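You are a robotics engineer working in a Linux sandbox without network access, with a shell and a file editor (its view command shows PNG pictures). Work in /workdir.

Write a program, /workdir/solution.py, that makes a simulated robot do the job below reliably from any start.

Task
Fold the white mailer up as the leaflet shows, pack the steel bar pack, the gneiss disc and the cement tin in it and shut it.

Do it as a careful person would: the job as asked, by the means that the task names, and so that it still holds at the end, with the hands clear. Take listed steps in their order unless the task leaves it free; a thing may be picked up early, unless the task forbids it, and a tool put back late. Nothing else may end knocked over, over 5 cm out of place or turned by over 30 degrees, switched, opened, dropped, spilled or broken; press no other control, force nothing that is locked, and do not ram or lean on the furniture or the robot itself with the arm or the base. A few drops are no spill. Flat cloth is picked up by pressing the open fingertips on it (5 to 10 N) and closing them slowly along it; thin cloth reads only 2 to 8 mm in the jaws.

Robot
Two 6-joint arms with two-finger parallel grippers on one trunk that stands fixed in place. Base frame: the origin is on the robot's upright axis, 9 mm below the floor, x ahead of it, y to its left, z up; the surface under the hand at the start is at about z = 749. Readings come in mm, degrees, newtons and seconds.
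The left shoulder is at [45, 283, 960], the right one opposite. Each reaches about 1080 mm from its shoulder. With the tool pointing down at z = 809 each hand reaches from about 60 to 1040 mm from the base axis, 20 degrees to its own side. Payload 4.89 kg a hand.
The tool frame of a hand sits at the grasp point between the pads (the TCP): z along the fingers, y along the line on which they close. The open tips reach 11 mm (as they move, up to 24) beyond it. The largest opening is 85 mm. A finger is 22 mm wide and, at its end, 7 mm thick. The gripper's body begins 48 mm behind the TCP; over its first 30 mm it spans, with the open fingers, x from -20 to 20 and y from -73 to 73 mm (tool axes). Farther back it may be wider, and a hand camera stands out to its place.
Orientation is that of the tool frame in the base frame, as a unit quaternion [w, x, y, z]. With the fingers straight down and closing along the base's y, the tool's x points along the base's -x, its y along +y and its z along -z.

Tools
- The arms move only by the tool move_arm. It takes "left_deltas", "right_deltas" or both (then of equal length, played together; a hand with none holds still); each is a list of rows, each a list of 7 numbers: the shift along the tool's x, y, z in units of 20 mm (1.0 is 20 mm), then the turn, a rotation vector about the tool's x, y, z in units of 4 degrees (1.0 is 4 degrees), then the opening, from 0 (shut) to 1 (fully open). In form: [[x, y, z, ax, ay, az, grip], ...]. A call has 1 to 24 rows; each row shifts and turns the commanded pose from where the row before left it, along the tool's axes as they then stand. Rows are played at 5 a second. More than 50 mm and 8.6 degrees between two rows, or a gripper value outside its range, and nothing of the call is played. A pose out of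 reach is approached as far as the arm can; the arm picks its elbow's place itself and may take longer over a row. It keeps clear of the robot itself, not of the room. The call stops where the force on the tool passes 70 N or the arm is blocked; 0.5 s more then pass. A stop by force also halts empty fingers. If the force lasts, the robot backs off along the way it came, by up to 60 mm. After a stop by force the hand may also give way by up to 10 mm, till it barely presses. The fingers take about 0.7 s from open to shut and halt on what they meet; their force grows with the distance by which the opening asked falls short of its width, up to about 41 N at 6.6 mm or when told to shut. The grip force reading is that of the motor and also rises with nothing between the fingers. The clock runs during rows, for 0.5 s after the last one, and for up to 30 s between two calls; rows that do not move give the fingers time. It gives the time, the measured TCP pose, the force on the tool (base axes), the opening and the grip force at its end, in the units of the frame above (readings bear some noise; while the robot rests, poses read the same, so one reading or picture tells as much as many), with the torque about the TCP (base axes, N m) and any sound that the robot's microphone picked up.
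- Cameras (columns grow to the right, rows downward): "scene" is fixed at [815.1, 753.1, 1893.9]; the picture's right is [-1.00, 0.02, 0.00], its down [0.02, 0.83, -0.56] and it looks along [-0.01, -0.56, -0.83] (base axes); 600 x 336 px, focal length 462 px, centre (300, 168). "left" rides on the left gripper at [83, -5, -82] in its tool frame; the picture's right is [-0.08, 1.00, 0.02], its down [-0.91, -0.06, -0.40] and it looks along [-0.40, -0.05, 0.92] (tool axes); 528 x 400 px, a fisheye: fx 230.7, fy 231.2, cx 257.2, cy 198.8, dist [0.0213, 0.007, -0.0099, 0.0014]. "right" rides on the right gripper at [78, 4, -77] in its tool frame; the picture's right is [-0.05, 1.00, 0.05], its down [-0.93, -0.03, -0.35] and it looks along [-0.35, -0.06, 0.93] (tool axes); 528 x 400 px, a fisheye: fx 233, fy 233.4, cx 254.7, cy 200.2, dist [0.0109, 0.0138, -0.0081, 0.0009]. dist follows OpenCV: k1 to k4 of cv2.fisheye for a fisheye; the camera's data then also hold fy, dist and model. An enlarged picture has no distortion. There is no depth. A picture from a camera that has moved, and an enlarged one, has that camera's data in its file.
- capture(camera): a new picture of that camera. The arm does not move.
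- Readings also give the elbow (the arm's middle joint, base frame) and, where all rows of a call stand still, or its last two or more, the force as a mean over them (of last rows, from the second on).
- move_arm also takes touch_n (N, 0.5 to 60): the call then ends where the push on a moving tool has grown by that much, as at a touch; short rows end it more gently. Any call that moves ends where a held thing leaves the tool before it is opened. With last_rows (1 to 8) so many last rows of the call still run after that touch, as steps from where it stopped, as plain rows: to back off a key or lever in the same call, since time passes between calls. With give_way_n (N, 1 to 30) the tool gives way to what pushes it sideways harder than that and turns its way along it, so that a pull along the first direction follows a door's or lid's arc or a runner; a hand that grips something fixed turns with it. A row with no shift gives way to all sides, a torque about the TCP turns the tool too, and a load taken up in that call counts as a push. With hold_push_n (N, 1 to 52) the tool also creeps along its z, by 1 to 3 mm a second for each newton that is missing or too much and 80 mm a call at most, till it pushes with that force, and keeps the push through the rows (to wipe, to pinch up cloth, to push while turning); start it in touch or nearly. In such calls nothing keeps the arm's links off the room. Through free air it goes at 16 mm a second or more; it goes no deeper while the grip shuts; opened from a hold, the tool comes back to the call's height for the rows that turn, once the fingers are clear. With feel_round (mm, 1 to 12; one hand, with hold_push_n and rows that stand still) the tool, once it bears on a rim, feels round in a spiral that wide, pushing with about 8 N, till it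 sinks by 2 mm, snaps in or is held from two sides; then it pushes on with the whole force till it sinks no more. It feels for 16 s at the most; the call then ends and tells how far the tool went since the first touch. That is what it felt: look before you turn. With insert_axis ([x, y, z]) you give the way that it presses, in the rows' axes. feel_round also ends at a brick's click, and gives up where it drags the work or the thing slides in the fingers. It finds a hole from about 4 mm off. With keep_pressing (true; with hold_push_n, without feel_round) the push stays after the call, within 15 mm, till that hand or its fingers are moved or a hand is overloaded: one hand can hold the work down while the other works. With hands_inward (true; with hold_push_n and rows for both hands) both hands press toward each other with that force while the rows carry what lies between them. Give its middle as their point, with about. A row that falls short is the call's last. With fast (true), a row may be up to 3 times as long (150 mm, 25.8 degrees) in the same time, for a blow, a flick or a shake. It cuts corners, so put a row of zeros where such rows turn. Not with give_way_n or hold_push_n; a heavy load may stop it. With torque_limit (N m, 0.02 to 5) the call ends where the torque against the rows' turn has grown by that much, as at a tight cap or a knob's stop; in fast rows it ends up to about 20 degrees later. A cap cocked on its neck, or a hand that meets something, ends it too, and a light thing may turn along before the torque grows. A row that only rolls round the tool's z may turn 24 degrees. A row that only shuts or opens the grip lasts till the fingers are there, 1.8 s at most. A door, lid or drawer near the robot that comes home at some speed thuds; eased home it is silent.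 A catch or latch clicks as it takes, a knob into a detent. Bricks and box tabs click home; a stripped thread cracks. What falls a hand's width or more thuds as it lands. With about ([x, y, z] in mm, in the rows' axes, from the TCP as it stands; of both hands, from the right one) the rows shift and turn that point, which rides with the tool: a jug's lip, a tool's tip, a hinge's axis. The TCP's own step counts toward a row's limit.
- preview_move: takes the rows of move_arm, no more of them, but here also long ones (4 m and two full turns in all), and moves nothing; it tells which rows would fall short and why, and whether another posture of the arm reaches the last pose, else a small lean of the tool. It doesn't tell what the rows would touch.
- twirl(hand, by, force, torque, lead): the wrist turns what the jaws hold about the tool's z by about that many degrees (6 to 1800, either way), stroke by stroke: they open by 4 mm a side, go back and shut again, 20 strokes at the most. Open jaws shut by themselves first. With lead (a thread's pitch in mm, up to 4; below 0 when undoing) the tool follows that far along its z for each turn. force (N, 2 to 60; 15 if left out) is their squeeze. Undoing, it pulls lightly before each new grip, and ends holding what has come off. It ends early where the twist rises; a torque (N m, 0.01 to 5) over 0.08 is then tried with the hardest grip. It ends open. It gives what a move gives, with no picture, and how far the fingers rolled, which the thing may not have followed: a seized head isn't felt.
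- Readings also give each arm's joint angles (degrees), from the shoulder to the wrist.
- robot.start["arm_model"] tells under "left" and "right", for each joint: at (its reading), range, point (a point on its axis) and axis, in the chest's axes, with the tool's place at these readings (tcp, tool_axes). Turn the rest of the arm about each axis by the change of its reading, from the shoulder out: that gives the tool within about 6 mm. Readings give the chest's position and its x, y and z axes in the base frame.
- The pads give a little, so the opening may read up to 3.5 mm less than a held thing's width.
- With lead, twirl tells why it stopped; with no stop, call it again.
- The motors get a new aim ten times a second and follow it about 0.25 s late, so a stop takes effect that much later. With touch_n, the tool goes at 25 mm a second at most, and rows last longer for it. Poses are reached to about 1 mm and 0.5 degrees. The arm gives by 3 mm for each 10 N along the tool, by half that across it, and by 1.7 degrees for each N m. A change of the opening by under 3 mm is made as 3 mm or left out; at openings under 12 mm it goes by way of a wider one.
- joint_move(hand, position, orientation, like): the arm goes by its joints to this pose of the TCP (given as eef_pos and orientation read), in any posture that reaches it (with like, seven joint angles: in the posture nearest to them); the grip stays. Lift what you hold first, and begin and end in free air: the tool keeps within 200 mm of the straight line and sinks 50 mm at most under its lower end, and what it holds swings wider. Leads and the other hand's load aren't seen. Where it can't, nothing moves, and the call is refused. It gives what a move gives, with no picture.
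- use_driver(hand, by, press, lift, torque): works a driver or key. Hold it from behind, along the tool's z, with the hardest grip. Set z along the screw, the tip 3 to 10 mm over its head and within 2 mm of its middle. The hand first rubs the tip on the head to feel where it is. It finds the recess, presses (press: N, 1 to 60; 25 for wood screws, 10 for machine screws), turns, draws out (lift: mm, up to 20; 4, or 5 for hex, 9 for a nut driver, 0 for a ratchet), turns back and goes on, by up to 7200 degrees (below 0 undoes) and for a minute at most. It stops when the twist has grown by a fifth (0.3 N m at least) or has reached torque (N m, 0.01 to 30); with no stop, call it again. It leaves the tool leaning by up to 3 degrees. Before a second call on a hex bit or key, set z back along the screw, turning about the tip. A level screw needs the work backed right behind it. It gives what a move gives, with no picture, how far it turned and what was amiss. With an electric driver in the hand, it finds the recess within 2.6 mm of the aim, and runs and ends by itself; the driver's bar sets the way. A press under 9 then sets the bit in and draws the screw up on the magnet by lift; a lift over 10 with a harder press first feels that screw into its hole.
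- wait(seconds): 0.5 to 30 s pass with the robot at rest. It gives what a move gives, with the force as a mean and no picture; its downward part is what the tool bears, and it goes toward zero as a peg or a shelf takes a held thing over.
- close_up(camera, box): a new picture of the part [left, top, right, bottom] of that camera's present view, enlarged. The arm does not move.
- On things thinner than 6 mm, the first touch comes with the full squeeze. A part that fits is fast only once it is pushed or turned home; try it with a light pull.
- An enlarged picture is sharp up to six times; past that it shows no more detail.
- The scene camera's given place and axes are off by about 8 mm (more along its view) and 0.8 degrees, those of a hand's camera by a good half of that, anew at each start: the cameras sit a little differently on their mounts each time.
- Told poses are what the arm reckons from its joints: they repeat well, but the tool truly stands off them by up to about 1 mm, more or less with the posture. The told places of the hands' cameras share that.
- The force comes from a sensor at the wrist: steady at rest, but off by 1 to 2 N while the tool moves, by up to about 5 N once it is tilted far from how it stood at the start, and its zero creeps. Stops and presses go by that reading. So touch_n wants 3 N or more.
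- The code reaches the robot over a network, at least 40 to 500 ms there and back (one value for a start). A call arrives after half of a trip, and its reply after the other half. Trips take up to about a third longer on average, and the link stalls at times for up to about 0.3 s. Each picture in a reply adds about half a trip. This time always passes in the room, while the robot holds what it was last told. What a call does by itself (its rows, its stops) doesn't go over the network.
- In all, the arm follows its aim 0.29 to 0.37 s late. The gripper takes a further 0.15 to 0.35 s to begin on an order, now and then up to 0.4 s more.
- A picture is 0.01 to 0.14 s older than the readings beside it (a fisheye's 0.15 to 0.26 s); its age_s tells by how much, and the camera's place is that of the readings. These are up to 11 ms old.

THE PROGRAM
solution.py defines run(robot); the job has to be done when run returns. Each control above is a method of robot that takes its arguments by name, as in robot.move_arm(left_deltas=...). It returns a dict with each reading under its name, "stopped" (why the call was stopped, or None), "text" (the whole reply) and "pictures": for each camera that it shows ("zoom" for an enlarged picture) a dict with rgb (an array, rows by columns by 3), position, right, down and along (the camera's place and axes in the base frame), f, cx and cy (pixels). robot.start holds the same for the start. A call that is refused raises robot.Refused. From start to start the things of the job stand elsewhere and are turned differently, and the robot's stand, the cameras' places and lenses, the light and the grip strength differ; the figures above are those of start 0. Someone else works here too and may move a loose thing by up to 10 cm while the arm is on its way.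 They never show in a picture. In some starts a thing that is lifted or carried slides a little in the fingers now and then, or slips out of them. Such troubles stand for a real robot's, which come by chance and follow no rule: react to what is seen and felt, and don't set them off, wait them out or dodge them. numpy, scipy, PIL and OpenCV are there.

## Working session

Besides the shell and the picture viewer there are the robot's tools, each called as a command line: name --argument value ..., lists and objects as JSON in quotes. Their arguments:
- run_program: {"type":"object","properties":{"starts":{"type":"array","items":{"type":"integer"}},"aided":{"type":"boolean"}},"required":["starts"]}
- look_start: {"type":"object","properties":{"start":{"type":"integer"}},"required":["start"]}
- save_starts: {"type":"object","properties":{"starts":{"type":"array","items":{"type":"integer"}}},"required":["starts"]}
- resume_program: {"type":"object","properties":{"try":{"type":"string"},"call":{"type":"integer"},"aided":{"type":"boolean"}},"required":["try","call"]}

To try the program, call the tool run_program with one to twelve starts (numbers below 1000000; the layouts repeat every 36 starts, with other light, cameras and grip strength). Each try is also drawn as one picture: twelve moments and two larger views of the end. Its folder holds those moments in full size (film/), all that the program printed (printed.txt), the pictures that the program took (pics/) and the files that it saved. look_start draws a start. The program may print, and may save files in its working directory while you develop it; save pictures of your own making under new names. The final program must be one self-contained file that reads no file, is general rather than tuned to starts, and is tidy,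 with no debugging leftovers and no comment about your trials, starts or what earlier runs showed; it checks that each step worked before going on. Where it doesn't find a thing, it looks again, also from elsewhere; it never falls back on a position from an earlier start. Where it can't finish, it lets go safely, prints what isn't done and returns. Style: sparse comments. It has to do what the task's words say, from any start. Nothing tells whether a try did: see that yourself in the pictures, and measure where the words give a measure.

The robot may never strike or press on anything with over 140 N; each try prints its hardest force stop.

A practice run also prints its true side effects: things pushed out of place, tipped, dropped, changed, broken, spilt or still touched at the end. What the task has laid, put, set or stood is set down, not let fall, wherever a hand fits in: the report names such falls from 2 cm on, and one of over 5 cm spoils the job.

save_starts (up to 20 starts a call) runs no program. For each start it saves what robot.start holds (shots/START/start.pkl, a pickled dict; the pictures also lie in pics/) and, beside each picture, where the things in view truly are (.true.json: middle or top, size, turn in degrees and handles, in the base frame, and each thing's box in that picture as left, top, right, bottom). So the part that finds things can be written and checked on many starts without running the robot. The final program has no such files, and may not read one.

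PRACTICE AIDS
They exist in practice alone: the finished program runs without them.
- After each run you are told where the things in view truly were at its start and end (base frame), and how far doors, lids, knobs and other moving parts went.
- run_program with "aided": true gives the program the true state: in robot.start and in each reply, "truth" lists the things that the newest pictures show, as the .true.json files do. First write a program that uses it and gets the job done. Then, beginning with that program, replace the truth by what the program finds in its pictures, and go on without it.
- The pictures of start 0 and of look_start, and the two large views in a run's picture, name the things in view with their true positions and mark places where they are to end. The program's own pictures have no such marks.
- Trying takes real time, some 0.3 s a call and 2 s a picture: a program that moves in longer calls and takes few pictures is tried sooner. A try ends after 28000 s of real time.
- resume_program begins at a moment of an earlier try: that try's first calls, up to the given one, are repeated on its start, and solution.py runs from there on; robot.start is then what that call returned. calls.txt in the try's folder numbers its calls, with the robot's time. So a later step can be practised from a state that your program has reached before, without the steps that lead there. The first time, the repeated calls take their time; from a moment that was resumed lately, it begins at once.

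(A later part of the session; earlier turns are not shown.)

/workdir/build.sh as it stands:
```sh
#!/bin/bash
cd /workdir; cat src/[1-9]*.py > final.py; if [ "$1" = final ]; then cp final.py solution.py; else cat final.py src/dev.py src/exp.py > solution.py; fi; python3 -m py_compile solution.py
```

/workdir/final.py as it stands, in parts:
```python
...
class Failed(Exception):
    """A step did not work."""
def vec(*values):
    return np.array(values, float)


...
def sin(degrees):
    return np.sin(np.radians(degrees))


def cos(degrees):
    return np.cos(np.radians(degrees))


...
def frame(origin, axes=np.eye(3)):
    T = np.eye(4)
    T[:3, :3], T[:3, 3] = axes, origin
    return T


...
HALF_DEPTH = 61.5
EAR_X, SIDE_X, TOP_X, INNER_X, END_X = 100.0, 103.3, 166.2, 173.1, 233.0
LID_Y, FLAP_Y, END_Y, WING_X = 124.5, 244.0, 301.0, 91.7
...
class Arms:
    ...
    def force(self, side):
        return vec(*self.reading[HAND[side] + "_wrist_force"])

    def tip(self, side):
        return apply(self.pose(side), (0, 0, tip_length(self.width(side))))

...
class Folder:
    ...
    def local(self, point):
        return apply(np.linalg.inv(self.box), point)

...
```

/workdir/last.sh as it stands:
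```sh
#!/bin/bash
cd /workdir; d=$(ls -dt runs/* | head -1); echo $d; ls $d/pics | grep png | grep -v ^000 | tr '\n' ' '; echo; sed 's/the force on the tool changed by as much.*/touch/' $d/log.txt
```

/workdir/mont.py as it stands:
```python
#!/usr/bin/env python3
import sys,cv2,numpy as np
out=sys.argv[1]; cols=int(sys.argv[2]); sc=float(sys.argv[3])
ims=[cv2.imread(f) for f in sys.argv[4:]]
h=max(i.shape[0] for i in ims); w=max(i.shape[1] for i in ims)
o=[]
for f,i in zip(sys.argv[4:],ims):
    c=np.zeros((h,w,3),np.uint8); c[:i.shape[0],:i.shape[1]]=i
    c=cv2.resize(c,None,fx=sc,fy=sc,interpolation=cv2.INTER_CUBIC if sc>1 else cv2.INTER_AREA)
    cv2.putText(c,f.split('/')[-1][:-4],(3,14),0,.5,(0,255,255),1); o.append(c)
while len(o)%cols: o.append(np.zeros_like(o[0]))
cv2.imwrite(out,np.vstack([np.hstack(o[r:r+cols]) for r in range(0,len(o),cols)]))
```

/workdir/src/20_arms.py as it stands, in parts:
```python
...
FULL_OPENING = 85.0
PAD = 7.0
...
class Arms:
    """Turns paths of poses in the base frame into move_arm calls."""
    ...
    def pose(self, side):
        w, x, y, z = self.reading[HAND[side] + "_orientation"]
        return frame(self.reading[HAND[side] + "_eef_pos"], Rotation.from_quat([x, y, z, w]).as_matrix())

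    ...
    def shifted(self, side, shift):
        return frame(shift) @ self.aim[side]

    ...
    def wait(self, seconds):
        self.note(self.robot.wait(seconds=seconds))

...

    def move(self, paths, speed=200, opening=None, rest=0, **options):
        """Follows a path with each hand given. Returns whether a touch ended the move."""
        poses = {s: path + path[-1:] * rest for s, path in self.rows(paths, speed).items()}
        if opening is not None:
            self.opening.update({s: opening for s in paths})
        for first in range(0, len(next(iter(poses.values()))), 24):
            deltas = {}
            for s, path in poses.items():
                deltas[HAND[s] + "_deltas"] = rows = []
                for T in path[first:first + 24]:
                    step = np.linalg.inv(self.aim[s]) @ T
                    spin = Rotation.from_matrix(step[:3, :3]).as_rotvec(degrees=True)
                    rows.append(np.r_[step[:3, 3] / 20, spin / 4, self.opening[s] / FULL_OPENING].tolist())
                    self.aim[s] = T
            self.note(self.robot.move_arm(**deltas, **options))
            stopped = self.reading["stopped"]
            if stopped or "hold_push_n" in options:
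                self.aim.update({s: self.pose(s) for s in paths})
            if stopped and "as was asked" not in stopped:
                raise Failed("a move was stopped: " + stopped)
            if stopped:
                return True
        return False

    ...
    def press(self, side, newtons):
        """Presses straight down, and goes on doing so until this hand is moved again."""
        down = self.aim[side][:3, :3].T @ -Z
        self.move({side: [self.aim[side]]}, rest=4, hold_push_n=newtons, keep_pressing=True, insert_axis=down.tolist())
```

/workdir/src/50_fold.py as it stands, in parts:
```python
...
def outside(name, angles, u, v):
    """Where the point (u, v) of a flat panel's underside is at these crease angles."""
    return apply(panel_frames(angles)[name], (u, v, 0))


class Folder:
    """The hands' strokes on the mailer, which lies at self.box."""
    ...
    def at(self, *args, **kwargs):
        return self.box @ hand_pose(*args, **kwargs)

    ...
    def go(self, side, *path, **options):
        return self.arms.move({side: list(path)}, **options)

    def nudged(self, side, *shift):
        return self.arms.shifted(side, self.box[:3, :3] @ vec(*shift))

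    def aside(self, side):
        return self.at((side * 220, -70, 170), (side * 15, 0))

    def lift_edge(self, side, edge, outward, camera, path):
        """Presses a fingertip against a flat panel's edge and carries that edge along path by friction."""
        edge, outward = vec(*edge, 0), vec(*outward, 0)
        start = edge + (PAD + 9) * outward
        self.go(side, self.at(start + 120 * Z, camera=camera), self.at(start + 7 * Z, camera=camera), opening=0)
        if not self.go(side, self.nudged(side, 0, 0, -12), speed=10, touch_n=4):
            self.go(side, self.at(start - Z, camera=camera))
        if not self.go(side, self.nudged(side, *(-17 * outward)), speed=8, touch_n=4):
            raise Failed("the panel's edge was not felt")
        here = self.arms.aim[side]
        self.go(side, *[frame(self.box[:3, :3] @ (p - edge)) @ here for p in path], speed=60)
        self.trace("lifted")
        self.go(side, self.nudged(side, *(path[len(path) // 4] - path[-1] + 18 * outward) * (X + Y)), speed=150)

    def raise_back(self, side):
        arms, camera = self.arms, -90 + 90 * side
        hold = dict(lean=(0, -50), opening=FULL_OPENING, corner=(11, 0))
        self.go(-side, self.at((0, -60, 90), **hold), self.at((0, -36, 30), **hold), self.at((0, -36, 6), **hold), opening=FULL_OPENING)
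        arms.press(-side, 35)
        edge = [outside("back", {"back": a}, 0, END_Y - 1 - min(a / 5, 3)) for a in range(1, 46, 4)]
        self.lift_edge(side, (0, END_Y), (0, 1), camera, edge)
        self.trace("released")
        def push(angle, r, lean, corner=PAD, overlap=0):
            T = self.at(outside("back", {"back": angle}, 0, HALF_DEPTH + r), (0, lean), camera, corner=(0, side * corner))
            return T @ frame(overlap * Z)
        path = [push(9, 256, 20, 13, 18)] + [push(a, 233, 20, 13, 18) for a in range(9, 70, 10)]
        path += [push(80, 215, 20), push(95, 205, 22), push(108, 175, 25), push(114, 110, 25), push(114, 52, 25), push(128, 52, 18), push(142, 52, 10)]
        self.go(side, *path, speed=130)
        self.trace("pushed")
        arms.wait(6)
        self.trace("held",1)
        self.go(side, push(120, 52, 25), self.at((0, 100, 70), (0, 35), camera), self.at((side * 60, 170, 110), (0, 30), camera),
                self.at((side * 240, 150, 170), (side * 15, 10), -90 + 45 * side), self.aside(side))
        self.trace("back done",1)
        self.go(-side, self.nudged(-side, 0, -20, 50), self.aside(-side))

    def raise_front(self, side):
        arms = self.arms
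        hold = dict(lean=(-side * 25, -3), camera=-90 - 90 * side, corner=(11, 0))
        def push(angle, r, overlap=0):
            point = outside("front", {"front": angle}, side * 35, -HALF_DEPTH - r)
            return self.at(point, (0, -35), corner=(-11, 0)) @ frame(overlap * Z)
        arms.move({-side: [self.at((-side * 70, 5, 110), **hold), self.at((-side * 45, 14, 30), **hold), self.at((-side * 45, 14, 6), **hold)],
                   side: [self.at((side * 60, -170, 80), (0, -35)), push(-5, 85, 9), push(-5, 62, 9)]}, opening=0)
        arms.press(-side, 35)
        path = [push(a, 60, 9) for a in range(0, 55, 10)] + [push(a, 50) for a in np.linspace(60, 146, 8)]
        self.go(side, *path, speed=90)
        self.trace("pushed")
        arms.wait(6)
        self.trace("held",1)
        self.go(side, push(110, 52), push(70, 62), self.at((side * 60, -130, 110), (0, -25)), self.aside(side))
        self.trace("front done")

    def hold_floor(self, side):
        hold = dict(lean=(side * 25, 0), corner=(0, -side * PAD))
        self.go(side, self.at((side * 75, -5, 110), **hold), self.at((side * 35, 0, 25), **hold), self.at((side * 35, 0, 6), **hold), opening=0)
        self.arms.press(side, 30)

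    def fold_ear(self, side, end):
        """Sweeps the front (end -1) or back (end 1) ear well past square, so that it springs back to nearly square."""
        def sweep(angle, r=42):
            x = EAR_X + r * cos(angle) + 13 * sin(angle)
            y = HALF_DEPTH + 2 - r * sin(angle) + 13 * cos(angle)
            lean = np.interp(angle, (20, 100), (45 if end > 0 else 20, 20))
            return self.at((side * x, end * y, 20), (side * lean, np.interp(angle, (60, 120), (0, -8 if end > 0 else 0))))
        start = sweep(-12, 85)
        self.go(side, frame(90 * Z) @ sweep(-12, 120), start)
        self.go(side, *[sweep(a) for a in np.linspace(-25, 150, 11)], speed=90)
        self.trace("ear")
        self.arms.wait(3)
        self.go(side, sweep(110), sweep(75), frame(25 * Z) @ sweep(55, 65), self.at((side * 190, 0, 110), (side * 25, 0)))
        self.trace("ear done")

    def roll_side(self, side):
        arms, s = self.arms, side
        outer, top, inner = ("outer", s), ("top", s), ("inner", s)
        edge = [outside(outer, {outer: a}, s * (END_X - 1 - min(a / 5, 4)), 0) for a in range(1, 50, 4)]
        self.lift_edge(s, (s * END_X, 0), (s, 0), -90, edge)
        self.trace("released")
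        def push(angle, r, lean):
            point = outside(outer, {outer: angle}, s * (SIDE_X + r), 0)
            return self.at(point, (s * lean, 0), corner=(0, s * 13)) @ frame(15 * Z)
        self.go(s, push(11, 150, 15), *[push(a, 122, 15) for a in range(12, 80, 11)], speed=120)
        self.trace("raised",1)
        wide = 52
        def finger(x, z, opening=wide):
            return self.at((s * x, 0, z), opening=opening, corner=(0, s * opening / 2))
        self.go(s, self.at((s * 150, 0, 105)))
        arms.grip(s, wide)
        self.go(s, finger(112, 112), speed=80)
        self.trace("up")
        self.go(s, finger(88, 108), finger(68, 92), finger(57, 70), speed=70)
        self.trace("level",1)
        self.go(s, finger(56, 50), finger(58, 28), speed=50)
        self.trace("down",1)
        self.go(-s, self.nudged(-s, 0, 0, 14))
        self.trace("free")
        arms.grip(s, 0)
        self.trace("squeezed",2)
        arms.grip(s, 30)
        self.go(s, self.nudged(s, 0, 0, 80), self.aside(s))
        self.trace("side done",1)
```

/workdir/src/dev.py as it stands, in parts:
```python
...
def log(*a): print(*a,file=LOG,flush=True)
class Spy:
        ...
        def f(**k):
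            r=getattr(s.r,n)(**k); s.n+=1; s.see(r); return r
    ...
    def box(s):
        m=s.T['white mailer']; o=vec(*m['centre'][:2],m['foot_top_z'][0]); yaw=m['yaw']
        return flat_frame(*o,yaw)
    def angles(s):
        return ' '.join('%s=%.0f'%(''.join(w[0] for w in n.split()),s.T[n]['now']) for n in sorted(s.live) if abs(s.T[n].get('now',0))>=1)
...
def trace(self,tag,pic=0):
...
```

```bash
cd /workdir && python3 - <<'EOF'
import re
p='src/50_fold.py'; s=open(p).read()
s=s.replace('''        here = self.arms.aim[side]
        self.go(side, *[frame(self.box[:3, :3] @ (p - edge)) @ here for p in path], speed=60)
''','''        here = self.arms.aim[side]
        push = dict(hold_push_n=6, insert_axis=(here[:3, :3].T @ self.box[:3, :3] @ -outward).tolist())
        self.go(side, *[frame(self.box[:3, :3] @ (p - edge)) @ here for p in path], speed=40, pause=4, **push)
''')
s=s.replace('''edge = [outside("back", {"back": a}, 0, END_Y - 1 - min(a / 5, 3)) for a in range(1, 46, 4)]''','''edge = [outside("back", {"back": a}, 0, END_Y) for a in range(1, 34, 4)]''')
s=s.replace('''s * (END_X - 1 - min(a / 5, 4)), 0) for a in range(1, 50, 4)]''','''s * END_X, 0) for a in range(1, 46, 4)]''')
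s=s.replace('''hold = dict(lean=(-side * 25, -3), camera=-90 - 90 * side, corner=(11, 0))''','''hold = dict(lean=(-side * 22, 0), corner=(0, side * PAD))''')
s=s.replace('''return self.at(point, (0, -35), corner=(-11, 0)) @ frame(overlap * Z)''','''return self.at(point, (side * 10, -35), corner=(-11, 0)) @ frame(overlap * Z)''')
s=s.replace('''[self.at((-side * 70, 5, 110), **hold), self.at((-side * 45, 14, 30), **hold), self.at((-side * 45, 14, 6), **hold)]''','''[self.at((-side * 70, 0, 110), **hold), self.at((-side * 35, 14, 30), **hold), self.at((-side * 35, 14, 6), **hold)]''')
open(p,'w').write(s)
p='src/20_arms.py'; s=open(p).read()
s=s.replace('''def move(self, paths, speed=200, opening=None, rest=0, **options):''','''def move(self, paths, speed=200, opening=None, pause=0, rest=0, **options):''')
s=s.replace('''poses = {s: path + path[-1:] * rest for''','''poses = {s: [self.aim[s]] * pause + path + path[-1:] * rest for''')
open(p,'w').write(s)
EOF
cat > src/exp.py <<'EOF'
PICS=True
def run(robot):
    r=Spy(robot); a=Arms(r); f=Folder(a); f.box=r.box(); z=f.box[2,3]
    try:
        f.raise_back(1); f.box=r.box()
        f.raise_front(-1); f.box=r.box()
        for s in(-1,1):
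            if s==1: f.go(1,f.nudged(1,20,0,100),f.aside(1)); f.hold_floor(-1)
            f.fold_ear(s,-1); f.fold_ear(s,1); f.box=r.box()
        f.trace('ears',1)
        f.roll_side(1)
    except Exception: log(traceback.format_exc()); f.trace('error',2)
EOF
./build.sh; sed -n 14,20p runs/011_start0/calls.txt
```

```text
14 30.5 s move_arm
15 33.5 s move_arm
16 36.2 s move_arm
17 36.3 s capture
18 36.4 s close_up
19 39.1 s move_arm
20 40.9 s move_arm
```

resume_program --try "011_start0" --call 18 --aided true

```text
start 0: the program ran to its end; ended at 147 s after 43 calls; force stops 1, the hardest at 70 N; side effects: sp box is still touched; picture: runs/012_start0/film.png
truly, at the start (base frame, mm): white mailer middle [732.0, 113.0, 751.0], turned -128.0 degrees; steel bar pack middle [1037.0, 122.0, 758.0], turned 152.0 degrees; white mailer inside top [735.0, 111.0, 752.0], turned -128.0 degrees; gneiss disc middle [630.0, -230.0, 759.0], turned 66.0 degrees; cement tin middle [521.0, -98.0, 758.0], turned 52.0 degrees; white mailer front wall middle [659.0, 170.0, 751.0], turned to 0.0 degrees (shut 90.0, open 0.0); white mailer right front ear middle [582.0, 69.0, 751.0], turned to -0.0 degrees (shut 90.0, open 0.0); white mailer right inner wall middle [607.0, -48.0, 751.0], turned to 0.0 degrees (shut 90.0, open 0.0); white mailer right wall top middle [628.0, -21.0, 751.0], turned to 0.0 degrees (shut 90.0, open 0.0); white mailer left front ear middle [737.0, 270.0, 751.0], turned to -0.0 degrees (shut 90.0, open 0.0); white mailer right outer wall middle [649.0, 7.0, 751.0], turned to 0.0 degrees (shut 90.0, open 0.0); white mailer right back ear middle [727.0, -43.0, 751.0], turned to 0.0 degrees (shut 90.0, open 0.0); white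 mailer left outer wall middle [815.0, 220.0, 751.0], turned to 0.0 degrees (shut 90.0, open 0.0); white mailer right lid wing middle [808.0, -91.0, 751.0], turned to 0.0 degrees (shut 90.0, open 0.0); white mailer left wall top middle [836.0, 248.0, 751.0], turned to 0.0 degrees (shut 90.0, open 0.0); white mailer back wall middle [806.0, 56.0, 751.0], turned to -0.0 degrees (shut 90.0, open 0.0)
truly, at the end (base frame, mm): white mailer middle [590.0, -39.0, 751.0], turned -137.0 degrees; steel bar pack middle [1037.0, 122.0, 758.0], turned 152.0 degrees; white mailer inside top [592.0, -42.0, 752.0], turned -137.0 degrees; gneiss disc middle [641.0, -480.0, 759.0], turned 65.0 degrees; cement tin middle [559.0, -480.0, 758.0], turned 52.0 degrees; white mailer right inner wall middle [439.0, -178.0, 751.0], turned to 0.0 degrees (shut 90.0, open 0.0); white mailer left front ear middle [634.0, 55.0, 785.0], turned to 97.6 degrees (shut 90.0, open 0.0); white mailer front wall middle [545.0, 9.0, 782.0], turned to 81.2 degrees (shut 90.0, open 0.0); white mailer right wall top middle [465.0, -154.0, 751.0], turned to 0.1 degrees (shut 90.0, open 0.0); white mailer left outer wall middle [689.0, 52.0, 751.0], turned to 0.0 degrees (shut 90.0, open 0.0); white mailer back wall middle [653.0, -108.0, 751.0], turned to 0.0 degrees (shut 90.0, open 0.0); white mailer right outer wall middle [490.0, -131.0, 751.0], turned to -0.0 degrees (shut 90.0, open 0.0); white mailer left back ear middle [746.0, -21.0, 751.0], turned to 0.0 degrees (shut 90.0, open 0.0); white mailer left wall top middle [715.0, 76.0, 751.0], turned to 0.4 degrees (shut 90.0, open 0.0); white mailer right front ear middle [489.0, -79.0, 785.0], turned to 86.7 degrees (shut 90.0, open 0.0); white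 mailer right back ear middle [558.0, -193.0, 751.0], turned to -0.0 degrees (shut 90.0, open 0.0)
truly, parts that move: white mailer front wall turns from 90 (shut) to 0 (open) degrees: 0 at the start, 0 to 146.8 on the way, 81.2 at the end; white mailer right front ear turns from 90 (shut) to 0 (open) degrees: -0 at the start, -27.9 to 152 on the way, 86.7 at the end; white mailer right inner wall turns from 90 (shut) to 0 (open) degrees: 0 at the start, 0 to 0 on the way, 0 at the end; white mailer right wall top turns from 90 (shut) to 0 (open) degrees: 0 at the start, 0 to 0.1 on the way, 0.1 at the end; white mailer left front ear turns from 90 (shut) to 0 (open) degrees: -0 at the start, -27.9 to 170.3 on the way, 97.6 at the end; white mailer right outer wall turns from 90 (shut) to 0 (open) degrees: 0 at the start, 0 to 0.5 on the way, -0 at the end; white mailer right back ear turns from 90 (shut) to 0 (open) degrees: 0 at the start, 0 to 1.1 on the way, -0 at the end; white mailer left outer wall turns from 90 (shut) to 0 (open) degrees: 0 at the start, 0 to 0.3 on the way, 0 at the end
```

```bash
cd /workdir && ./last.sh
```

```text
runs/012_start0
025_zoom.png 040_scene.png 041_zoom.png 044_zoom.png 052_zoom.png 080_zoom.png 082_zoom.png 
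  6  54.7 lifted     l[  0 -29  12] e0 w86 F[ 0 -3 35] r[  0 255 131] e0 w0 F[-1  0  0] box [0 0 0 0] 
  7  55.9 released   l[  0 -29  12] e0 w86 F[-1 -3 35] r[ -1 308 131] e1 w0 F[ 0 -1  0] box [0 0 0 0] 
  9  63.2 pushed     l[  0 -29  12] e0 w86 F[ 0 -3 34] r[ 0 29 33] e1 w0 F[0 1 0] box [0 0 0 0] 
 12  69.8 held       l[  0 -29  12] e0 w86 F[ 0 -3 35] r[ 0 29 33] e1 w0 F[0 0 0] box [0 0 0 0] 
 14  75.5 back done  l[  0 -29  12] e0 w86 F[-1 -2 34] r[221 -70 169] e1 w0 F[ 0  1 -1] box [0 0 0 0] 
 18  85.4 pushed     l[-34 -37  17] e10 w0 F[ -1 -23  17] r[28 18  3] e2 w0 F[ 5  5 33] box [-1  6 -2  0] fw=144 lfe=-18 rfe=-18
 20  92.0 held       l[-34 -36  16] e10 w0 F[ -1 -20  15] r[28 18  3] e2 w0 F[ 5  5 33] box [-1  6 -2  0] fw=147 lfe=-28 rfe=-28
 21  94.8 front done l[-219  -69  155] e15 w0 F[0 0 0] r[28 18  3] e2 w0 F[ 6  4 34] box [-1  6 -2  0] fw=86 lfe=-12 rfe=-12
 23  99.5 ear        l[-70 -31   5] e15 w0 F[-1  0  1] r[32 14  3] e4 w0 F[13  7 33] box [ 4  6 -6  0] fw=85 lfe=170 rbe=1 rfe=-12
 25 104.9 ear done   l[-190    0   95] e15 w0 F[0 0 1] r[32 14  3] e3 w0 F[13  6 35] box [ 4  6 -6  0] fw=84 lfe=98 rbe=1 rfe=-12
 27 110.0 ear        l[-70  30   5] e15 w0 F[-2 -1  4] r[31 13  3] e3 w0 F[12  5 35] box [ 3  6 -6  0] fw=84 lfe=98 rbe=1 rfe=-12
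 29 115.4 ear done   l[-189    1   94] e16 w0 F[0 0 0] r[31 13  3] e3 w0 F[11  5 35] box [ 3  6 -6  0] fw=84 lfe=98 rbe=1 rfe=-12
 34 126.5 ear        l[-32   0   3] e0 w0 F[-3 -8 31] r[ 70 -32   6] e14 w0 F[1 1 0] box [ 0 -1  1  0] fw=82 lfe=98 rbe=1 rfe=152
 36 132.9 ear done   l[-31   0   3] e0 w0 F[-3 -8 31] r[188   0  97] e13 w0 F[-1  1  0] box [ 0 -1  1  0] fw=81 lfe=98 rfe=87
 38 138.9 ear        l[-31   0   3] e0 w0 F[-3 -8 31] r[70 31  6] e14 w0 F[-1  0  2] box [ 0 -1  1  0] fw=81 lfe=98 rfe=87
 40 144.4 ear done   l[-31   0   3] e0 w0 F[-3 -8 31] r[189   0  96] e14 w0 F[-1  1  0] box [ 0 -1  1  0] fw=81 lfe=98 rfe=87
 41 144.4 ears       l[-31   2   3] e0 w0 F[-4 -8 31] r[189  -2  96] e14 w0 F[-1  1  0] box [0 0 0 0] fw=81 lfe=98 rfe=87
Traceback (most recent call last):
  File "solution.py", line 426, in run
    f.roll_side(1)
    ~~~~~~~~~~~^^^
  File "solution.py", line 354, in roll_side
    self.lift_edge(s, (s * END_X, 0), (s, 0), -90, edge)
    ~~~~~~~~~~~~~~^^^^^^^^^^^^^^^^^^^^^^^^^^^^^^^^^^^^^^
  File "solution.py", line 280, in lift_edge
    self.go(side, self.at(start + 120 * Z, camera=camera), self.at(start + 7 * Z, camera=camera), opening=0)
    ~~~~~~~^^^^^^^^^^^^^^^^^^^^^^^^^^^^^^^^^^^^^^^^^^^^^^^^^^^^^^^^^^^^^^^^^^^^^^^^^^^^^^^^^^^^^^^^^^^^^^^^^
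  File "solution.py", line 268, in go
    return self.arms.move({side: list(path)}, **options)
           ~~~~~~~~~~~~~~^^^^^^^^^^^^^^^^^^^^^^^^^^^^^^^
  File "solution.py", line 233, in move
    raise Failed("a move was stopped: " + stopped)
<run_path>.Failed: a move was stopped: stopped in row 7 (right hand): the force on the tool passed its limit at 70 N (the readings are from after the stop); the commanded pose is now the measured one

 43 147.0 error      l[-31   2   4] e1 w0 F[ 0 -1  7] r[249  -1   0] e0 w0 F[0 0 3] box [0 0 0 0] fw=81 lfe=98 rfe=87
['stops so far: 1, the hardest at 70 N', 'stopped in row 7 (right hand): the force on the tool passed its limit at 70 N (the readings are from after the stop); the commanded pose is now the measured one']
```

```bash
cd /workdir && cat runs/012_start0/calls.txt | sed -n 17,28p; cat src/e1.py | head -40
```

```text
17 36.3 s capture
18 36.4 s close_up
19 39.1 s move_arm
20 40.9 s move_arm
21 44.9 s move_arm
22 46.9 s move_arm
23 49.5 s move_arm
24 54.7 s move_arm
25 55.9 s move_arm
26 61.5 s move_arm
27 63.2 s move_arm
28 69.8 s wait
def boxat(cam,p,hw):
    d=p-cam['position']; z=d@cam['along']; u=cam['cx']+cam['f']*(d@cam['right'])/z; v=cam['cy']+cam['f']*(d@cam['down'])/z; w=cam['f']*hw/z
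    return [int(u-w*1.78),int(v-w),int(u+w*1.78),int(v+w)]
def run(robot):
    t0=time.time()
    g=Rig(robot); g.box()
    R=frame(-Z,-Y)
    first=abs(g.o[0]-732)<1
    if first:
        cam=robot.start['pictures']['scene']
        p=cam['position']+cam['along']*1050+cam['right']*100
        z=cam['down']; 
        for x,gr in((-cam['along'],0),(-cam['along'],.7),(cam['right'],0)):
            Rr=frame(z,x)
            g.go(left=[(p,frame(z,cam['right']),gr),(p,Rr,gr)],hold=4); log(g.pose('left')[0],g.r['left_orientation'],g.r['left_grip_width'])
            robot.close_up(camera='scene',box=boxat(cam,p-z*55,95))
        g.go(left=[(V(500,400,1000),frame(-Z,-X),1)])
        Rc=frame(V(0,-.35,-1),-Y)
        for c in((0,-40),(130,-30),(40,130)):
            g.go(right=[g.P((*c,90),Rc,1)],hold=2); robot.capture(camera='right')
            robot.close_up(camera='right',box=[130,80,390,277])
    RH=frame(V(-.5,0,-1),X)
    g.go(right=[g.P((60,0,100),RH,1),g.P((60,0,2),RH)],left=[g.P((-130,-30,100),R,0),g.P((-130,-30,8),R)])
    g.go(right=[g.rel('right',(0,0,0))],hold=2,hold_push_n=45,keep_pressing=True,insert_axis=list(RH.T@-Z)); g.st('press')
    g.go(left=[g.rel('left',(0,0,0))],hold=2,hold_push_n=12); g.st('p')
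    g.go(left=[g.rel('left',(0,0,-3))],hold=2); g.st('p')
    for i in range(3):
        g.go(left=[g.rel('left',(-5,0,0))],v=2); g.st('drag')
    g.go(right=[g.rel('right',(0,0,30))]); g.st('free')
    for i in range(3):
        g.go(left=[g.rel('left',(-5,0,0))],v=2); g.st('slide')
    log(t0,time.time())
```

```bash
cd /workdir && cat > src/exp.py <<'EOF'
PICS=True
def run(robot):
    r=Spy(robot); a=Arms(r); f=Folder(a); f.box=r.box(); z=f.box[2,3]
    def st(t): log(t,f.local(a.tip(1)),f.box[:3,:3].T@a.force(1),r.angles(),a.reading['stopped'])
    try:
        a.opening[1]=0
        st('start')
        r.capture(camera='right')
        f.go(1,f.nudged(1,0,-17,0),speed=8,touch_n=4); st('touch')
        for i in range(3):
            f.go(1,f.nudged(1,0,-.7,0),rest=1); st('in')
        r.close_up(camera='right',box=[190,230,330,335])
        for i in range(8):
            f.go(1,f.nudged(1,0,0,1),rest=1); st('up')
        r.close_up(camera='right',box=[190,230,330,335])
        for i in range(4):
            f.go(1,f.nudged(1,0,-.3,5),rest=1); st('up')
        r.close_up(camera='right',box=[190,230,330,335])
    except Exception: log(traceback.format_exc()); f.trace('error',2)
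EOF
./build.sh
```

```text
(no output)
```

resume_program --try "012_start0" --call 22 --aided true

```text
start 0: the program ran to its end; ended at 69 s after 20 calls; force stops 0; side effects: sp box is still touched; sp box flap is still touched; picture: runs/013_start0/film.png
truly, at the start (base frame, mm): white mailer middle [732.0, 113.0, 751.0], turned -128.0 degrees; steel bar pack middle [1037.0, 122.0, 758.0], turned 152.0 degrees; white mailer inside top [735.0, 111.0, 752.0], turned -128.0 degrees; gneiss disc middle [630.0, -230.0, 759.0], turned 66.0 degrees; cement tin middle [521.0, -98.0, 758.0], turned 52.0 degrees; white mailer front wall middle [659.0, 170.0, 751.0], turned to 0.0 degrees (shut 90.0, open 0.0); white mailer right front ear middle [582.0, 69.0, 751.0], turned to -0.0 degrees (shut 90.0, open 0.0); white mailer right inner wall middle [607.0, -48.0, 751.0], turned to 0.0 degrees (shut 90.0, open 0.0); white mailer right wall top middle [628.0, -21.0, 751.0], turned to 0.0 degrees (shut 90.0, open 0.0); white mailer left front ear middle [737.0, 270.0, 751.0], turned to -0.0 degrees (shut 90.0, open 0.0); white mailer right outer wall middle [649.0, 7.0, 751.0], turned to 0.0 degrees (shut 90.0, open 0.0); white mailer right back ear middle [727.0, -43.0, 751.0], turned to 0.0 degrees (shut 90.0, open 0.0); white mailer left outer wall middle [815.0, 220.0, 751.0], turned to 0.0 degrees (shut 90.0, open 0.0); white mailer right lid wing middle [808.0, -91.0, 751.0], turned to 0.0 degrees (shut 90.0, open 0.0); white mailer left wall top middle [836.0, 248.0, 751.0], turned to 0.0 degrees (shut 90.0, open 0.0); white mailer back wall middle [806.0, 56.0, 751.0], turned to -0.0 degrees (shut 90.0, open 0.0)
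truly, at the end (base frame, mm): white mailer middle [585.0, -32.0, 751.0], turned -130.0 degrees; steel bar pack middle [1037.0, 122.0, 758.0], turned 152.0 degrees; white mailer inside top [588.0, -34.0, 752.0], turned -130.0 degrees; gneiss disc middle [641.0, -480.0, 759.0], turned 65.0 degrees; cement tin middle [559.0, -480.0, 758.0], turned 52.0 degrees; white mailer tuck flap middle [791.0, -207.0, 774.0], turned to 0.9 degrees (shut 90.0, open 0.0); white mailer front wall middle [514.0, 28.0, 751.0], turned to 0.0 degrees (shut 90.0, open 0.0); white mailer lid middle [725.0, -151.0, 762.0], turned to 3.8 degrees (shut 90.0, open 0.0); white mailer back wall middle [656.0, -92.0, 753.0], turned to 3.5 degrees (shut 90.0, open 0.0); white mailer right front ear middle [432.0, -69.0, 751.0], turned to 0.0 degrees (shut 90.0, open 0.0); white mailer left front ear middle [597.0, 125.0, 751.0], turned to 0.0 degrees (shut 90.0, open 0.0); white mailer right outer wall middle [497.0, -135.0, 751.0], turned to 0.0 degrees (shut 90.0, open 0.0); white mailer left outer wall middle [672.0, 71.0, 751.0], turned to 0.0 degrees (shut 90.0, open 0.0); white mailer left lid wing middle [800.0, -63.0, 762.0], turned to 0.0 degrees (shut 90.0, open 0.0); white mailer right lid wing middle [651.0, -239.0, 762.0], turned to -0.0 degrees (shut 90.0, open 0.0); white mailer right wall top middle [475.0, -161.0, 751.0], turned to 0.0 degrees (shut 90.0, open 0.0)
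truly, parts that move: white mailer front wall turns from 90 (shut) to 0 (open) degrees: 0 at the start, 0 to 0 on the way, 0 at the end; white mailer right front ear turns from 90 (shut) to 0 (open) degrees: -0 at the start, -0 to -0 on the way, 0 at the end; white mailer right inner wall turns from 90 (shut) to 0 (open) degrees: 0 at the start, 0 to 0 on the way, 0 at the end; white mailer right wall top turns from 90 (shut) to 0 (open) degrees: 0 at the start, 0 to 0 on the way, 0 at the end; white mailer left front ear turns from 90 (shut) to 0 (open) degrees: -0 at the start, -0 to -0 on the way, 0 at the end; white mailer right outer wall turns from 90 (shut) to 0 (open) degrees: 0 at the start, 0 to 0 on the way, 0 at the end; white mailer right back ear turns from 90 (shut) to 0 (open) degrees: 0 at the start, 0 to 0 on the way, 0 at the end; white mailer left outer wall turns from 90 (shut) to 0 (open) degrees: 0 at the start, 0 to 0 on the way, 0 at the end
```

```bash
cd /workdir && ./last.sh
```

```text
runs/013_start0
032_right.png 038_zoom.png 049_zoom.png 055_zoom.png 
start [ -1.1 316.    0.3] [-1.2  0.5  2.3]  stopped in row 7 (right hand): touch
touch [ -0.9 306.5   0.3] [-1.5  2.7  0.8]  stopped in row 9 (right hand): touch
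in [ -0.9 306.5   0.3] [-1.5  2.6  0.8]  None
in [ -0.9 306.3   0.3] [-2.2  5.2  0.9]  None
in [ -0.9 306.2   0.3] [-2.   5.5  0.8]  None
up [ -0.9 306.    1.1] [-2.6  6.3 -0.2]  None
up [ -0.7 306.    2.3] [-2.2  5.9  0.3]  None
up [ -0.7 306.    2.7] [-2.1  5.7  0. ]  None
up [ -0.6 305.8   4.1] [-1.9  6.5 -0.1]  None
up [ -0.6 306.    5.4] [-2.6  5.8 -0.4]  None
up [ -0.5 306.    5.5] [-2.7  5.8 -0.1]  None
up [ -0.4 305.7   6.7] [-3.2  6.5 -0.4] l=1 None
up [ -0.4 306.    8.1] [-0.9  4.6 -0.6] l=1 None
up [ -0.5 305.6  13.7] [ 0.1  6.2 -0.7] bw=2 l=2 None
up [ -0.4 305.3  18.4] [-1.7  4.3 -0.4] bw=2 l=3 None
up [ -0.6 304.9  23.2] [-0.8  3.6 -0.7] bw=3 l=3 None
up [ -0.1 304.3  27.8] [-0.9  4.1 -0.5] bw=4 l=4 None
```

```bash
cd /workdir
python3 - <<'EOF'
p='src/20_arms.py'; s=open(p).read()
s+='''
    def let_up(self, side):
        """Ends a press, which has left the commanded pose deeper than the hand."""
        self.move({side: [self.shifted(side, 28 * Z)]})
        self.aim[side] = self.pose(side)
'''
s=s.replace("opening=None, pause=0, rest=0","opening=None, rest=0").replace("[self.aim[s]] * pause + ","")
open(p,'w').write(s)
p='src/50_fold.py'; s=open(p).read()
a=s.index("        here = self.arms.aim[side]"); b=s.index('        self.trace("lifted")')
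s=s[:a]+'''        self.go(side, self.nudged(side, *(-2 * outward)))
        self.trace("preload")
        here = self.arms.aim[side]
        self.go(side, *[frame(self.box[:3, :3] @ (p - edge)) @ here for p in path], speed=50)
'''+s[b:]
a=s.index("    def raise_back"); b=s.index("    def raise_front")
s=s[:a]+'''    def raise_back(self):
        """Tips the blank over the table's edge to get a finger under the lid, then bends the back wall over."""
        arms = self.arms
        hold = dict(lean=(0, -50), opening=FULL_OPENING, corner=(11, 0))

        def push(angle, r, x, lean, below=0):
            return self.at(outside("back", {"back": angle}, x, HALF_DEPTH + r) + below * vec(0, sin(angle), -cos(angle)), lean, 0)
        self.go(-1, self.at((0, -120, 90), **hold), self.at((0, -110, 15), **hold), opening=FULL_OPENING)
        self.go(1, self.at((150, 270, 110), (30, 0), 0), self.at((125, 270, 25), (45, 0), 0), opening=0)
        self.go(-1, self.at((0, -108, -11), **hold), speed=25)
        self.trace("tipped",1)
        self.go(1, self.at((68, 258, 25), (45, 0), 0), self.at((68, 258, 35), (45, 0), 0), speed=100)
        self.trace("under")
        self.go(-1, self.at((0, -108, 25), **hold), self.at((0, -36, 35), **hold), self.at((0, -36, 6), **hold), speed=70)
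        self.trace("resting")
        arms.press(-1, 35)
        self.trace("pressed",1)
        path = [push(a, 195 - a / 8, 68, (45, a / 5), 30 - a / 4) for a in range(20, 100, 10)]
        self.go(1, *path, speed=130)
        self.trace("upright",1)
        path = [push(105, 170, 50, (30, 25), 7), push(114, 110, 25, (15, 25), 7), push(114, 52, 5, (5, 25), 7), push(128, 52, 0, (0, 18), 6), push(142, 52, 0, (0, 10), 5)]
        self.go(1, *path, speed=130)
        self.trace("pushed")
        arms.wait(6)
        self.trace("held",1)
        self.go(1, push(120, 52, 0, (0, 25), 7), self.at((0, 100, 70), (0, 35), 0), self.at((60, 170, 110), (0, 30), 0),
                self.at((240, 150, 170), (15, 10), -45), self.aside(1))
        self.trace("back done",1)
        arms.let_up(-1)
        self.go(-1, self.nudged(-1, 0, -20, 50), self.aside(-1))

'''+s[b:]
s=s.replace('''s * END_X, 0) for a in range(1, 46, 4)]''','''s * (END_X - min(a / 6, 3)), 0) for a in range(1, 46, 4)]''')
s=s.replace("self.go(-s, self.nudged(-s, 0, 0, 14))","arms.let_up(-s)")
open(p,'w').write(s)
EOF
cat > src/exp.py <<'EOF'
PICS=True
def run(robot):
    r=Spy(robot); a=Arms(r); f=Folder(a); f.box=r.box(); z=f.box[2,3]
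    try:
        f.raise_back(); f.box=r.box()
        f.raise_front(-1); f.box=r.box()
        for s in(-1,1):
            if s==1: a.let_up(1); f.go(1,f.nudged(1,20,0,80),f.aside(1)); f.box=r.box(); f.hold_floor(-1)
            f.fold_ear(s,-1); f.fold_ear(s,1); f.box=r.box()
        f.trace('ears',1)
        f.roll_side(1)
    except Exception: log(traceback.format_exc()); f.trace('error',2)
EOF
./build.sh
```

```text
(no output)
```

resume_program --try "011_start0" --call 18 --aided true

```text
start 0: the program ran to its end; ended at 174 s after 66 calls; force stops 0; side effects: the hand isn't clear of sp box; picture: runs/014_start0/film.png
truly, at the start (base frame, mm): white mailer middle [732.0, 113.0, 751.0], turned -128.0 degrees; steel bar pack middle [1037.0, 122.0, 758.0], turned 152.0 degrees; white mailer inside top [735.0, 111.0, 752.0], turned -128.0 degrees; gneiss disc middle [630.0, -230.0, 759.0], turned 66.0 degrees; cement tin middle [521.0, -98.0, 758.0], turned 52.0 degrees; white mailer front wall middle [659.0, 170.0, 751.0], turned to 0.0 degrees (shut 90.0, open 0.0); white mailer right front ear middle [582.0, 69.0, 751.0], turned to -0.0 degrees (shut 90.0, open 0.0); white mailer right inner wall middle [607.0, -48.0, 751.0], turned to 0.0 degrees (shut 90.0, open 0.0); white mailer right wall top middle [628.0, -21.0, 751.0], turned to 0.0 degrees (shut 90.0, open 0.0); white mailer left front ear middle [737.0, 270.0, 751.0], turned to -0.0 degrees (shut 90.0, open 0.0); white mailer right outer wall middle [649.0, 7.0, 751.0], turned to 0.0 degrees (shut 90.0, open 0.0); white mailer right back ear middle [727.0, -43.0, 751.0], turned to 0.0 degrees (shut 90.0, open 0.0); white mailer left outer wall middle [815.0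, 220.0, 751.0], turned to 0.0 degrees (shut 90.0, open 0.0); white mailer right lid wing middle [808.0, -91.0, 751.0], turned to 0.0 degrees (shut 90.0, open 0.0); white mailer left wall top middle [836.0, 248.0, 751.0], turned to 0.0 degrees (shut 90.0, open 0.0); white mailer back wall middle [806.0, 56.0, 751.0], turned to -0.0 degrees (shut 90.0, open 0.0)
truly, at the end (base frame, mm): white mailer middle [589.0, -23.0, 751.0], turned -131.0 degrees; steel bar pack middle [1037.0, 122.0, 758.0], turned 152.0 degrees; white mailer inside top [592.0, -26.0, 752.0], turned -131.0 degrees; gneiss disc middle [641.0, -480.0, 759.0], turned 65.0 degrees; cement tin middle [559.0, -480.0, 758.0], turned 52.0 degrees; white mailer front wall middle [538.0, 21.0, 781.0], turned to 78.1 degrees (shut 90.0, open 0.0); white mailer back wall middle [644.0, -70.0, 781.0], turned to 70.8 degrees (shut 90.0, open 0.0); white mailer left front ear middle [626.0, 82.0, 786.0], turned to 83.1 degrees (shut 90.0, open 0.0); white mailer left back ear middle [691.0, 25.0, 788.0], turned to 82.8 degrees (shut 90.0, open 0.0); white mailer left outer wall middle [677.0, 79.0, 751.0], turned to 0.0 degrees (shut 90.0, open 0.0); white mailer lid middle [666.0, -89.0, 867.0], turned to 0.7 degrees (shut 90.0, open 0.0); white mailer right front ear middle [491.0, -74.0, 786.0], turned to 84.4 degrees (shut 90.0, open 0.0); white mailer right back ear middle [556.0, -131.0, 788.0], turned to 83.6 degrees (shut 90.0, open 0.0); white mailer left wall top middle [700.0, 105.0, 751.0], turned to 0.0 degrees (shut 90.0, open 0.0); white mailer left lid wing middle [741.0, -2.0, 868.0], turned to -0.0 degrees (shut 90.0, open 0.0); white mailer right outer wall middle [501.0, -125.0, 751.0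], turned to 0.0 degrees (shut 90.0, open 0.0)
truly, parts that move: white mailer front wall turns from 90 (shut) to 0 (open) degrees: 0 at the start, -4.2 to 141.8 on the way, 78.1 at the end; white mailer right front ear turns from 90 (shut) to 0 (open) degrees: -0 at the start, -14.6 to 148.2 on the way, 84.4 at the end; white mailer right inner wall turns from 90 (shut) to 0 (open) degrees: 0 at the start, 0 to 0 on the way, 0 at the end; white mailer right wall top turns from 90 (shut) to 0 (open) degrees: 0 at the start, 0 to 0 on the way, -0 at the end; white mailer left front ear turns from 90 (shut) to 0 (open) degrees: -0 at the start, -14.6 to 146.2 on the way, 83.1 at the end; white mailer right outer wall turns from 90 (shut) to 0 (open) degrees: 0 at the start, -0.1 to 0.3 on the way, 0 at the end; white mailer right back ear turns from 90 (shut) to 0 (open) degrees: 0 at the start, -0.1 to 144.9 on the way, 83.6 at the end; white mailer left outer wall turns from 90 (shut) to 0 (open) degrees: 0 at the start, 0 to 0.6 on the way, 0 at the end
```

```bash
cd /workdir && ./last.sh
```

```text
runs/014_start0
026_zoom.png 031_scene.png 032_zoom.png 037_zoom.png 039_zoom.png 044_zoom.png 047_zoom.png 056_zoom.png 085_zoom.png 095_zoom.png 101_zoom.png 103_zoom.png 106_zoom.png 110_zoom.png 
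  5  45.1 tipped     l[   0 -102   -1] e1 w85 F[ 0 -1  4] r[124 269  25] e1 w0 F[0 1 0] box [  0 -12  -1  28] fw=-4
  6  47.1 under      l[   0 -102   -2] e1 w85 F[ 0 -1  4] r[ 67 257  35] e1 w0 F[0 2 0] box [  0 -12  -1  28] fw=-4
  7  50.0 resting    l[  0 -28  19] e4 w85 F[ 1  2 10] r[ 67 257  35] e1 w0 F[ 0  2 -2] box [ 0 -5  0 10] bw=14 fw=7 l=8 rlw=7
  9  51.8 pressed    l[  0 -29  12] e0 w86 F[-1 -1 35] r[ 68 257  36] e1 w0 F[0 2 0] box [-1 -5  0  0] bw=14 l=8
 11  55.0 upright    l[  0 -29  12] e0 w86 F[-1 -1 35] r[ 68  70 187] e1 w0 F[1 3 0] box [-1 -5  0  0] bw=82 l=10 tf=1
 12  57.9 pushed     l[  0 -29  12] e0 w86 F[-1 -1 35] r[ 0 25 40] e1 w0 F[1 3 2] box [-1 -5  0  0] bw=134 l=1
 14  64.5 held       l[  0 -29  12] e0 w86 F[-1 -1 35] r[-1 25 40] e2 w0 F[0 3 0] box [-1 -5  0  0] bw=134 l=1
 16  70.9 back done  l[  0 -29  12] e0 w86 F[-1 -1 36] r[219 -70 170] e1 w0 F[0 1 0] box [-1 -5  0  0] bw=75
 21  82.2 pushed     l[-34 -33  28] e5 w0 F[  0 -13   5] r[27 14  3] e0 w0 F[ 5 -2 34] box [-1  1  0  0] bw=74 fw=140 lfe=-10 rfe=-10
 23  88.9 held       l[-34 -33  27] e4 w0 F[ -1 -10   4] r[27 14  3] e0 w0 F[ 5 -2 34] box [-1  1  0  0] bw=74 fw=142 lfe=-15 rfe=-15
 24  92.7 front done l[-221  -70  170] e1 w0 F[0 0 1] r[27 14  3] e0 w0 F[ 5 -2 34] box [-1  1  0  0] bw=74 fw=83
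 26  97.6 ear        l[-70 -30  21] e1 w0 F[-1  1  1] r[27 13  3] e0 w0 F[ 5 -2 34] box [0 0 0 0] bw=74 fw=81 lfe=146
 28 103.0 ear done   l[-190    0  110] e0 w0 F[0 0 0] r[27 13  3] e0 w0 F[ 5 -2 35] box [0 0 0 0] bw=74 fw=80 lfe=83
 30 108.0 ear        l[-70  32  21] e1 w0 F[-1  0  1] r[27 13  3] e1 w0 F[ 4 -2 34] box [0 0 0 0] bw=72 fw=80 lbe=146 lfe=83
 32 113.5 ear done   l[-191    0  110] e1 w0 F[0 0 0] r[27 13  3] e1 w0 F[ 4 -2 34] box [0 0 0 0] bw=71 fw=80 lbe=83
 38 127.6 ear        l[-30   1   3] e0 w0 F[ 2 -9 30] r[ 70 -31  22] e2 w0 F[1 1 0] box [0 0 0 0] bw=71 fw=78 lbe=83 lfe=83 rfe=148
 40 133.0 ear done   l[-30   1   3] e0 w0 F[  1 -10  30] r[190   0 110] e1 w0 F[0 0 0] box [0 0 0 0] bw=71 fw=78 lbe=83 lfe=83 rfe=84
 42 139.0 ear        l[-30   1   3] e0 w0 F[ 1 -5 29] r[70 32 20] e1 w0 F[ 1 -1  0] box [0 0 0 0] bw=71 fw=78 lbe=83 lfe=83 rbe=145 rfe=84
 44 144.4 ear done   l[-30   1   3] e0 w0 F[ 2 -7 31] r[190   0 109] e1 w0 F[-1  1  0] box [0 0 0 0] bw=71 fw=78 lbe=83 lfe=83 rbe=84 rfe=84
 45 144.4 ears       l[-30   1   3] e0 w0 F[ 2 -7 31] r[190   0 109] e1 w0 F[-1  1  0] box [0 0 0 0] bw=71 fw=78 lbe=83 lfe=83 rbe=84 rfe=84
 49 151.6 preload    l[-30   1   3] e0 w0 F[ 2 -5 29] r[247   0   1] e1 w0 F[0 0 0] box [0 0 0 0] bw=71 fw=78 lbe=83 lfe=83 rfe=84
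 50 154.6 lifted     l[-30   1   3] e0 w0 F[ 2 -5 29] r[208  -1  91] e1 w0 F[ 1  1 -1] box [1 1 0 0] bw=71 fw=78 lbe=83 lfe=83 rbe=84 rfe=84
 51 155.9 released   l[-30   1   3] e0 w0 F[ 1 -5 29] r[260   0  91] e1 w0 F[-1  0  0] box [1 1 0 0] bw=71 fw=78 lbe=83 lfe=83 rbe=84 rfe=84
 53 158.9 raised     l[-30   1   3] e1 w0 F[ 2 -5 29] r[139   0 103] e1 w0 F[0 0 0] box [1 1 0 0] bw=71 fw=78 lbe=83 lfe=83 rbe=84 rfe=84
 56 162.9 up         l[-30   1   3] e1 w0 F[ 2 -5 29] r[138   1 113] e1 w52 F[0 0 0] box [1 1 0 0] bw=71 fw=78 lbe=83 lfe=83 rbe=84 rfe=84
 58 164.9 level      l[-30   2   3] e1 w0 F[ 2 -5 29] r[83  0 71] e1 w52 F[0 0 0] box [1 1 0 0] bw=71 fw=78 lbe=83 lfe=83 rbe=84 rfe=84
 60 166.9 down       l[-30   2   3] e1 w0 F[ 2 -5 29] r[84  1 29] e1 w52 F[ 0 -1  1] box [1 1 0 0] bw=71 fw=78 lbe=83 lfe=83 rbe=84 rfe=84
 61 168.1 free       l[-29   1  19] e0 w0 F[0 0 0] r[84  1 29] e1 w52 F[-1  0  0] box [0 0 0 0] bw=71 fw=78 lbe=83 lfe=83 rbe=84 rfe=84
 63 169.9 squeezed   l[-29   1  19] e0 w0 F[0 0 0] r[84  1 25] e1 w3 F[-1  0  0] box [-8  1 -1  0] bw=71 fw=78 lbe=83 lfe=83 rbe=98 rfe=98
[]
 66 174.1 side done  l[-29   1  19] e0 w0 F[0 0 0] r[220 -69 170] e1 w30 F[-1  0  0] box [-8  1 -1  0] bw=71 fw=78 lbe=83 lfe=83 rbe=84 rfe=84
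```

```bash
cd /workdir && d=runs/014_start0/pics; ./mont.py pics/m.png 3 0.9 $d/032_zoom.png $d/037_zoom.png $d/039_zoom.png $d/044_zoom.png $d/056_zoom.png $d/085_zoom.png; sed -n 63,69p runs/014_start0/calls.txt
```

```text
63 144.5 s close_up
64 146.6 s move_arm
65 148.6 s move_arm
66 149.7 s move_arm
67 151.6 s move_arm
68 154.6 s move_arm
69 155.9 s move_arm
```

View /workdir/pics/m.png

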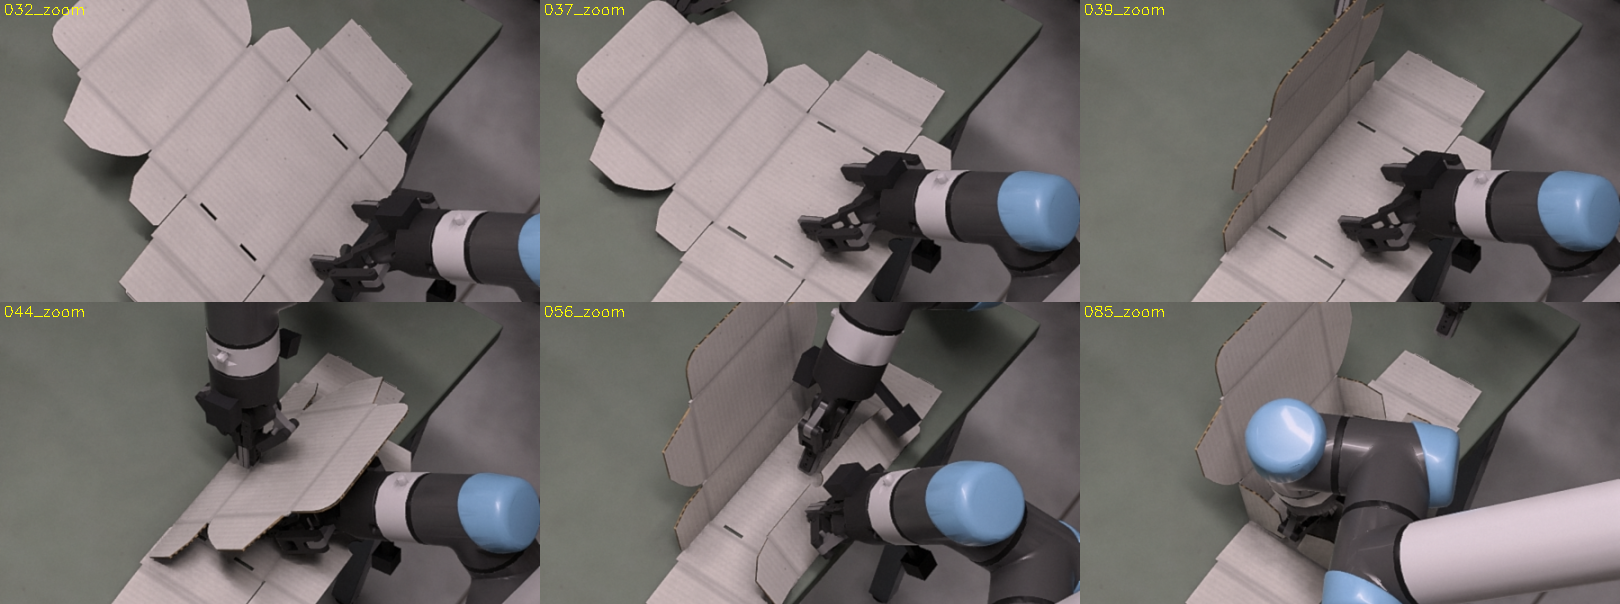

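```bash
cd /workdir
python3 - <<'EOF'
p='src/50_fold.py'; s=open(p).read()
a=s.index("        if not self.go(side, self.nudged(side, *(-17"); b=s.index('        self.trace("preload")')
s=s[:a]+'''        height = self.local(self.arms.tip(side))[2] + 0.5
        for _ in range(4):
            self.go(side, self.at(edge + (PAD - 9) * outward + height * Z, camera=camera), speed=8, touch_n=6)
            self.go(side, self.nudged(side, *(-2 * outward)))
            if self.arms.force(side) @ self.box[:3, :3] @ outward > 4.5:
                break
        else:
            raise Failed("the panel's edge was not felt")
'''+s[b:]
s=s.replace("self.at((0, -108, -11), **hold)","self.at((0, -110, -7), **hold)")
s=s.replace("push(142, 52, 0, (0, 10), 5)]","push(142, 50, 0, (0, 10), 3), push(155, 48, 0, (0, 5), 3)]")
s=s.replace("np.linspace(60, 146, 8)","np.linspace(60, 156, 9)")
s=s.replace("np.linspace(-25, 150, 11)","np.linspace(-35, 163, 12)").replace("sweep(-12, 85)","sweep(-30, 85)").replace("sweep(-12, 120)","sweep(-15, 120)")
open(p,'w').write(s)
EOF
./build.sh
```

```text
(no output)
```

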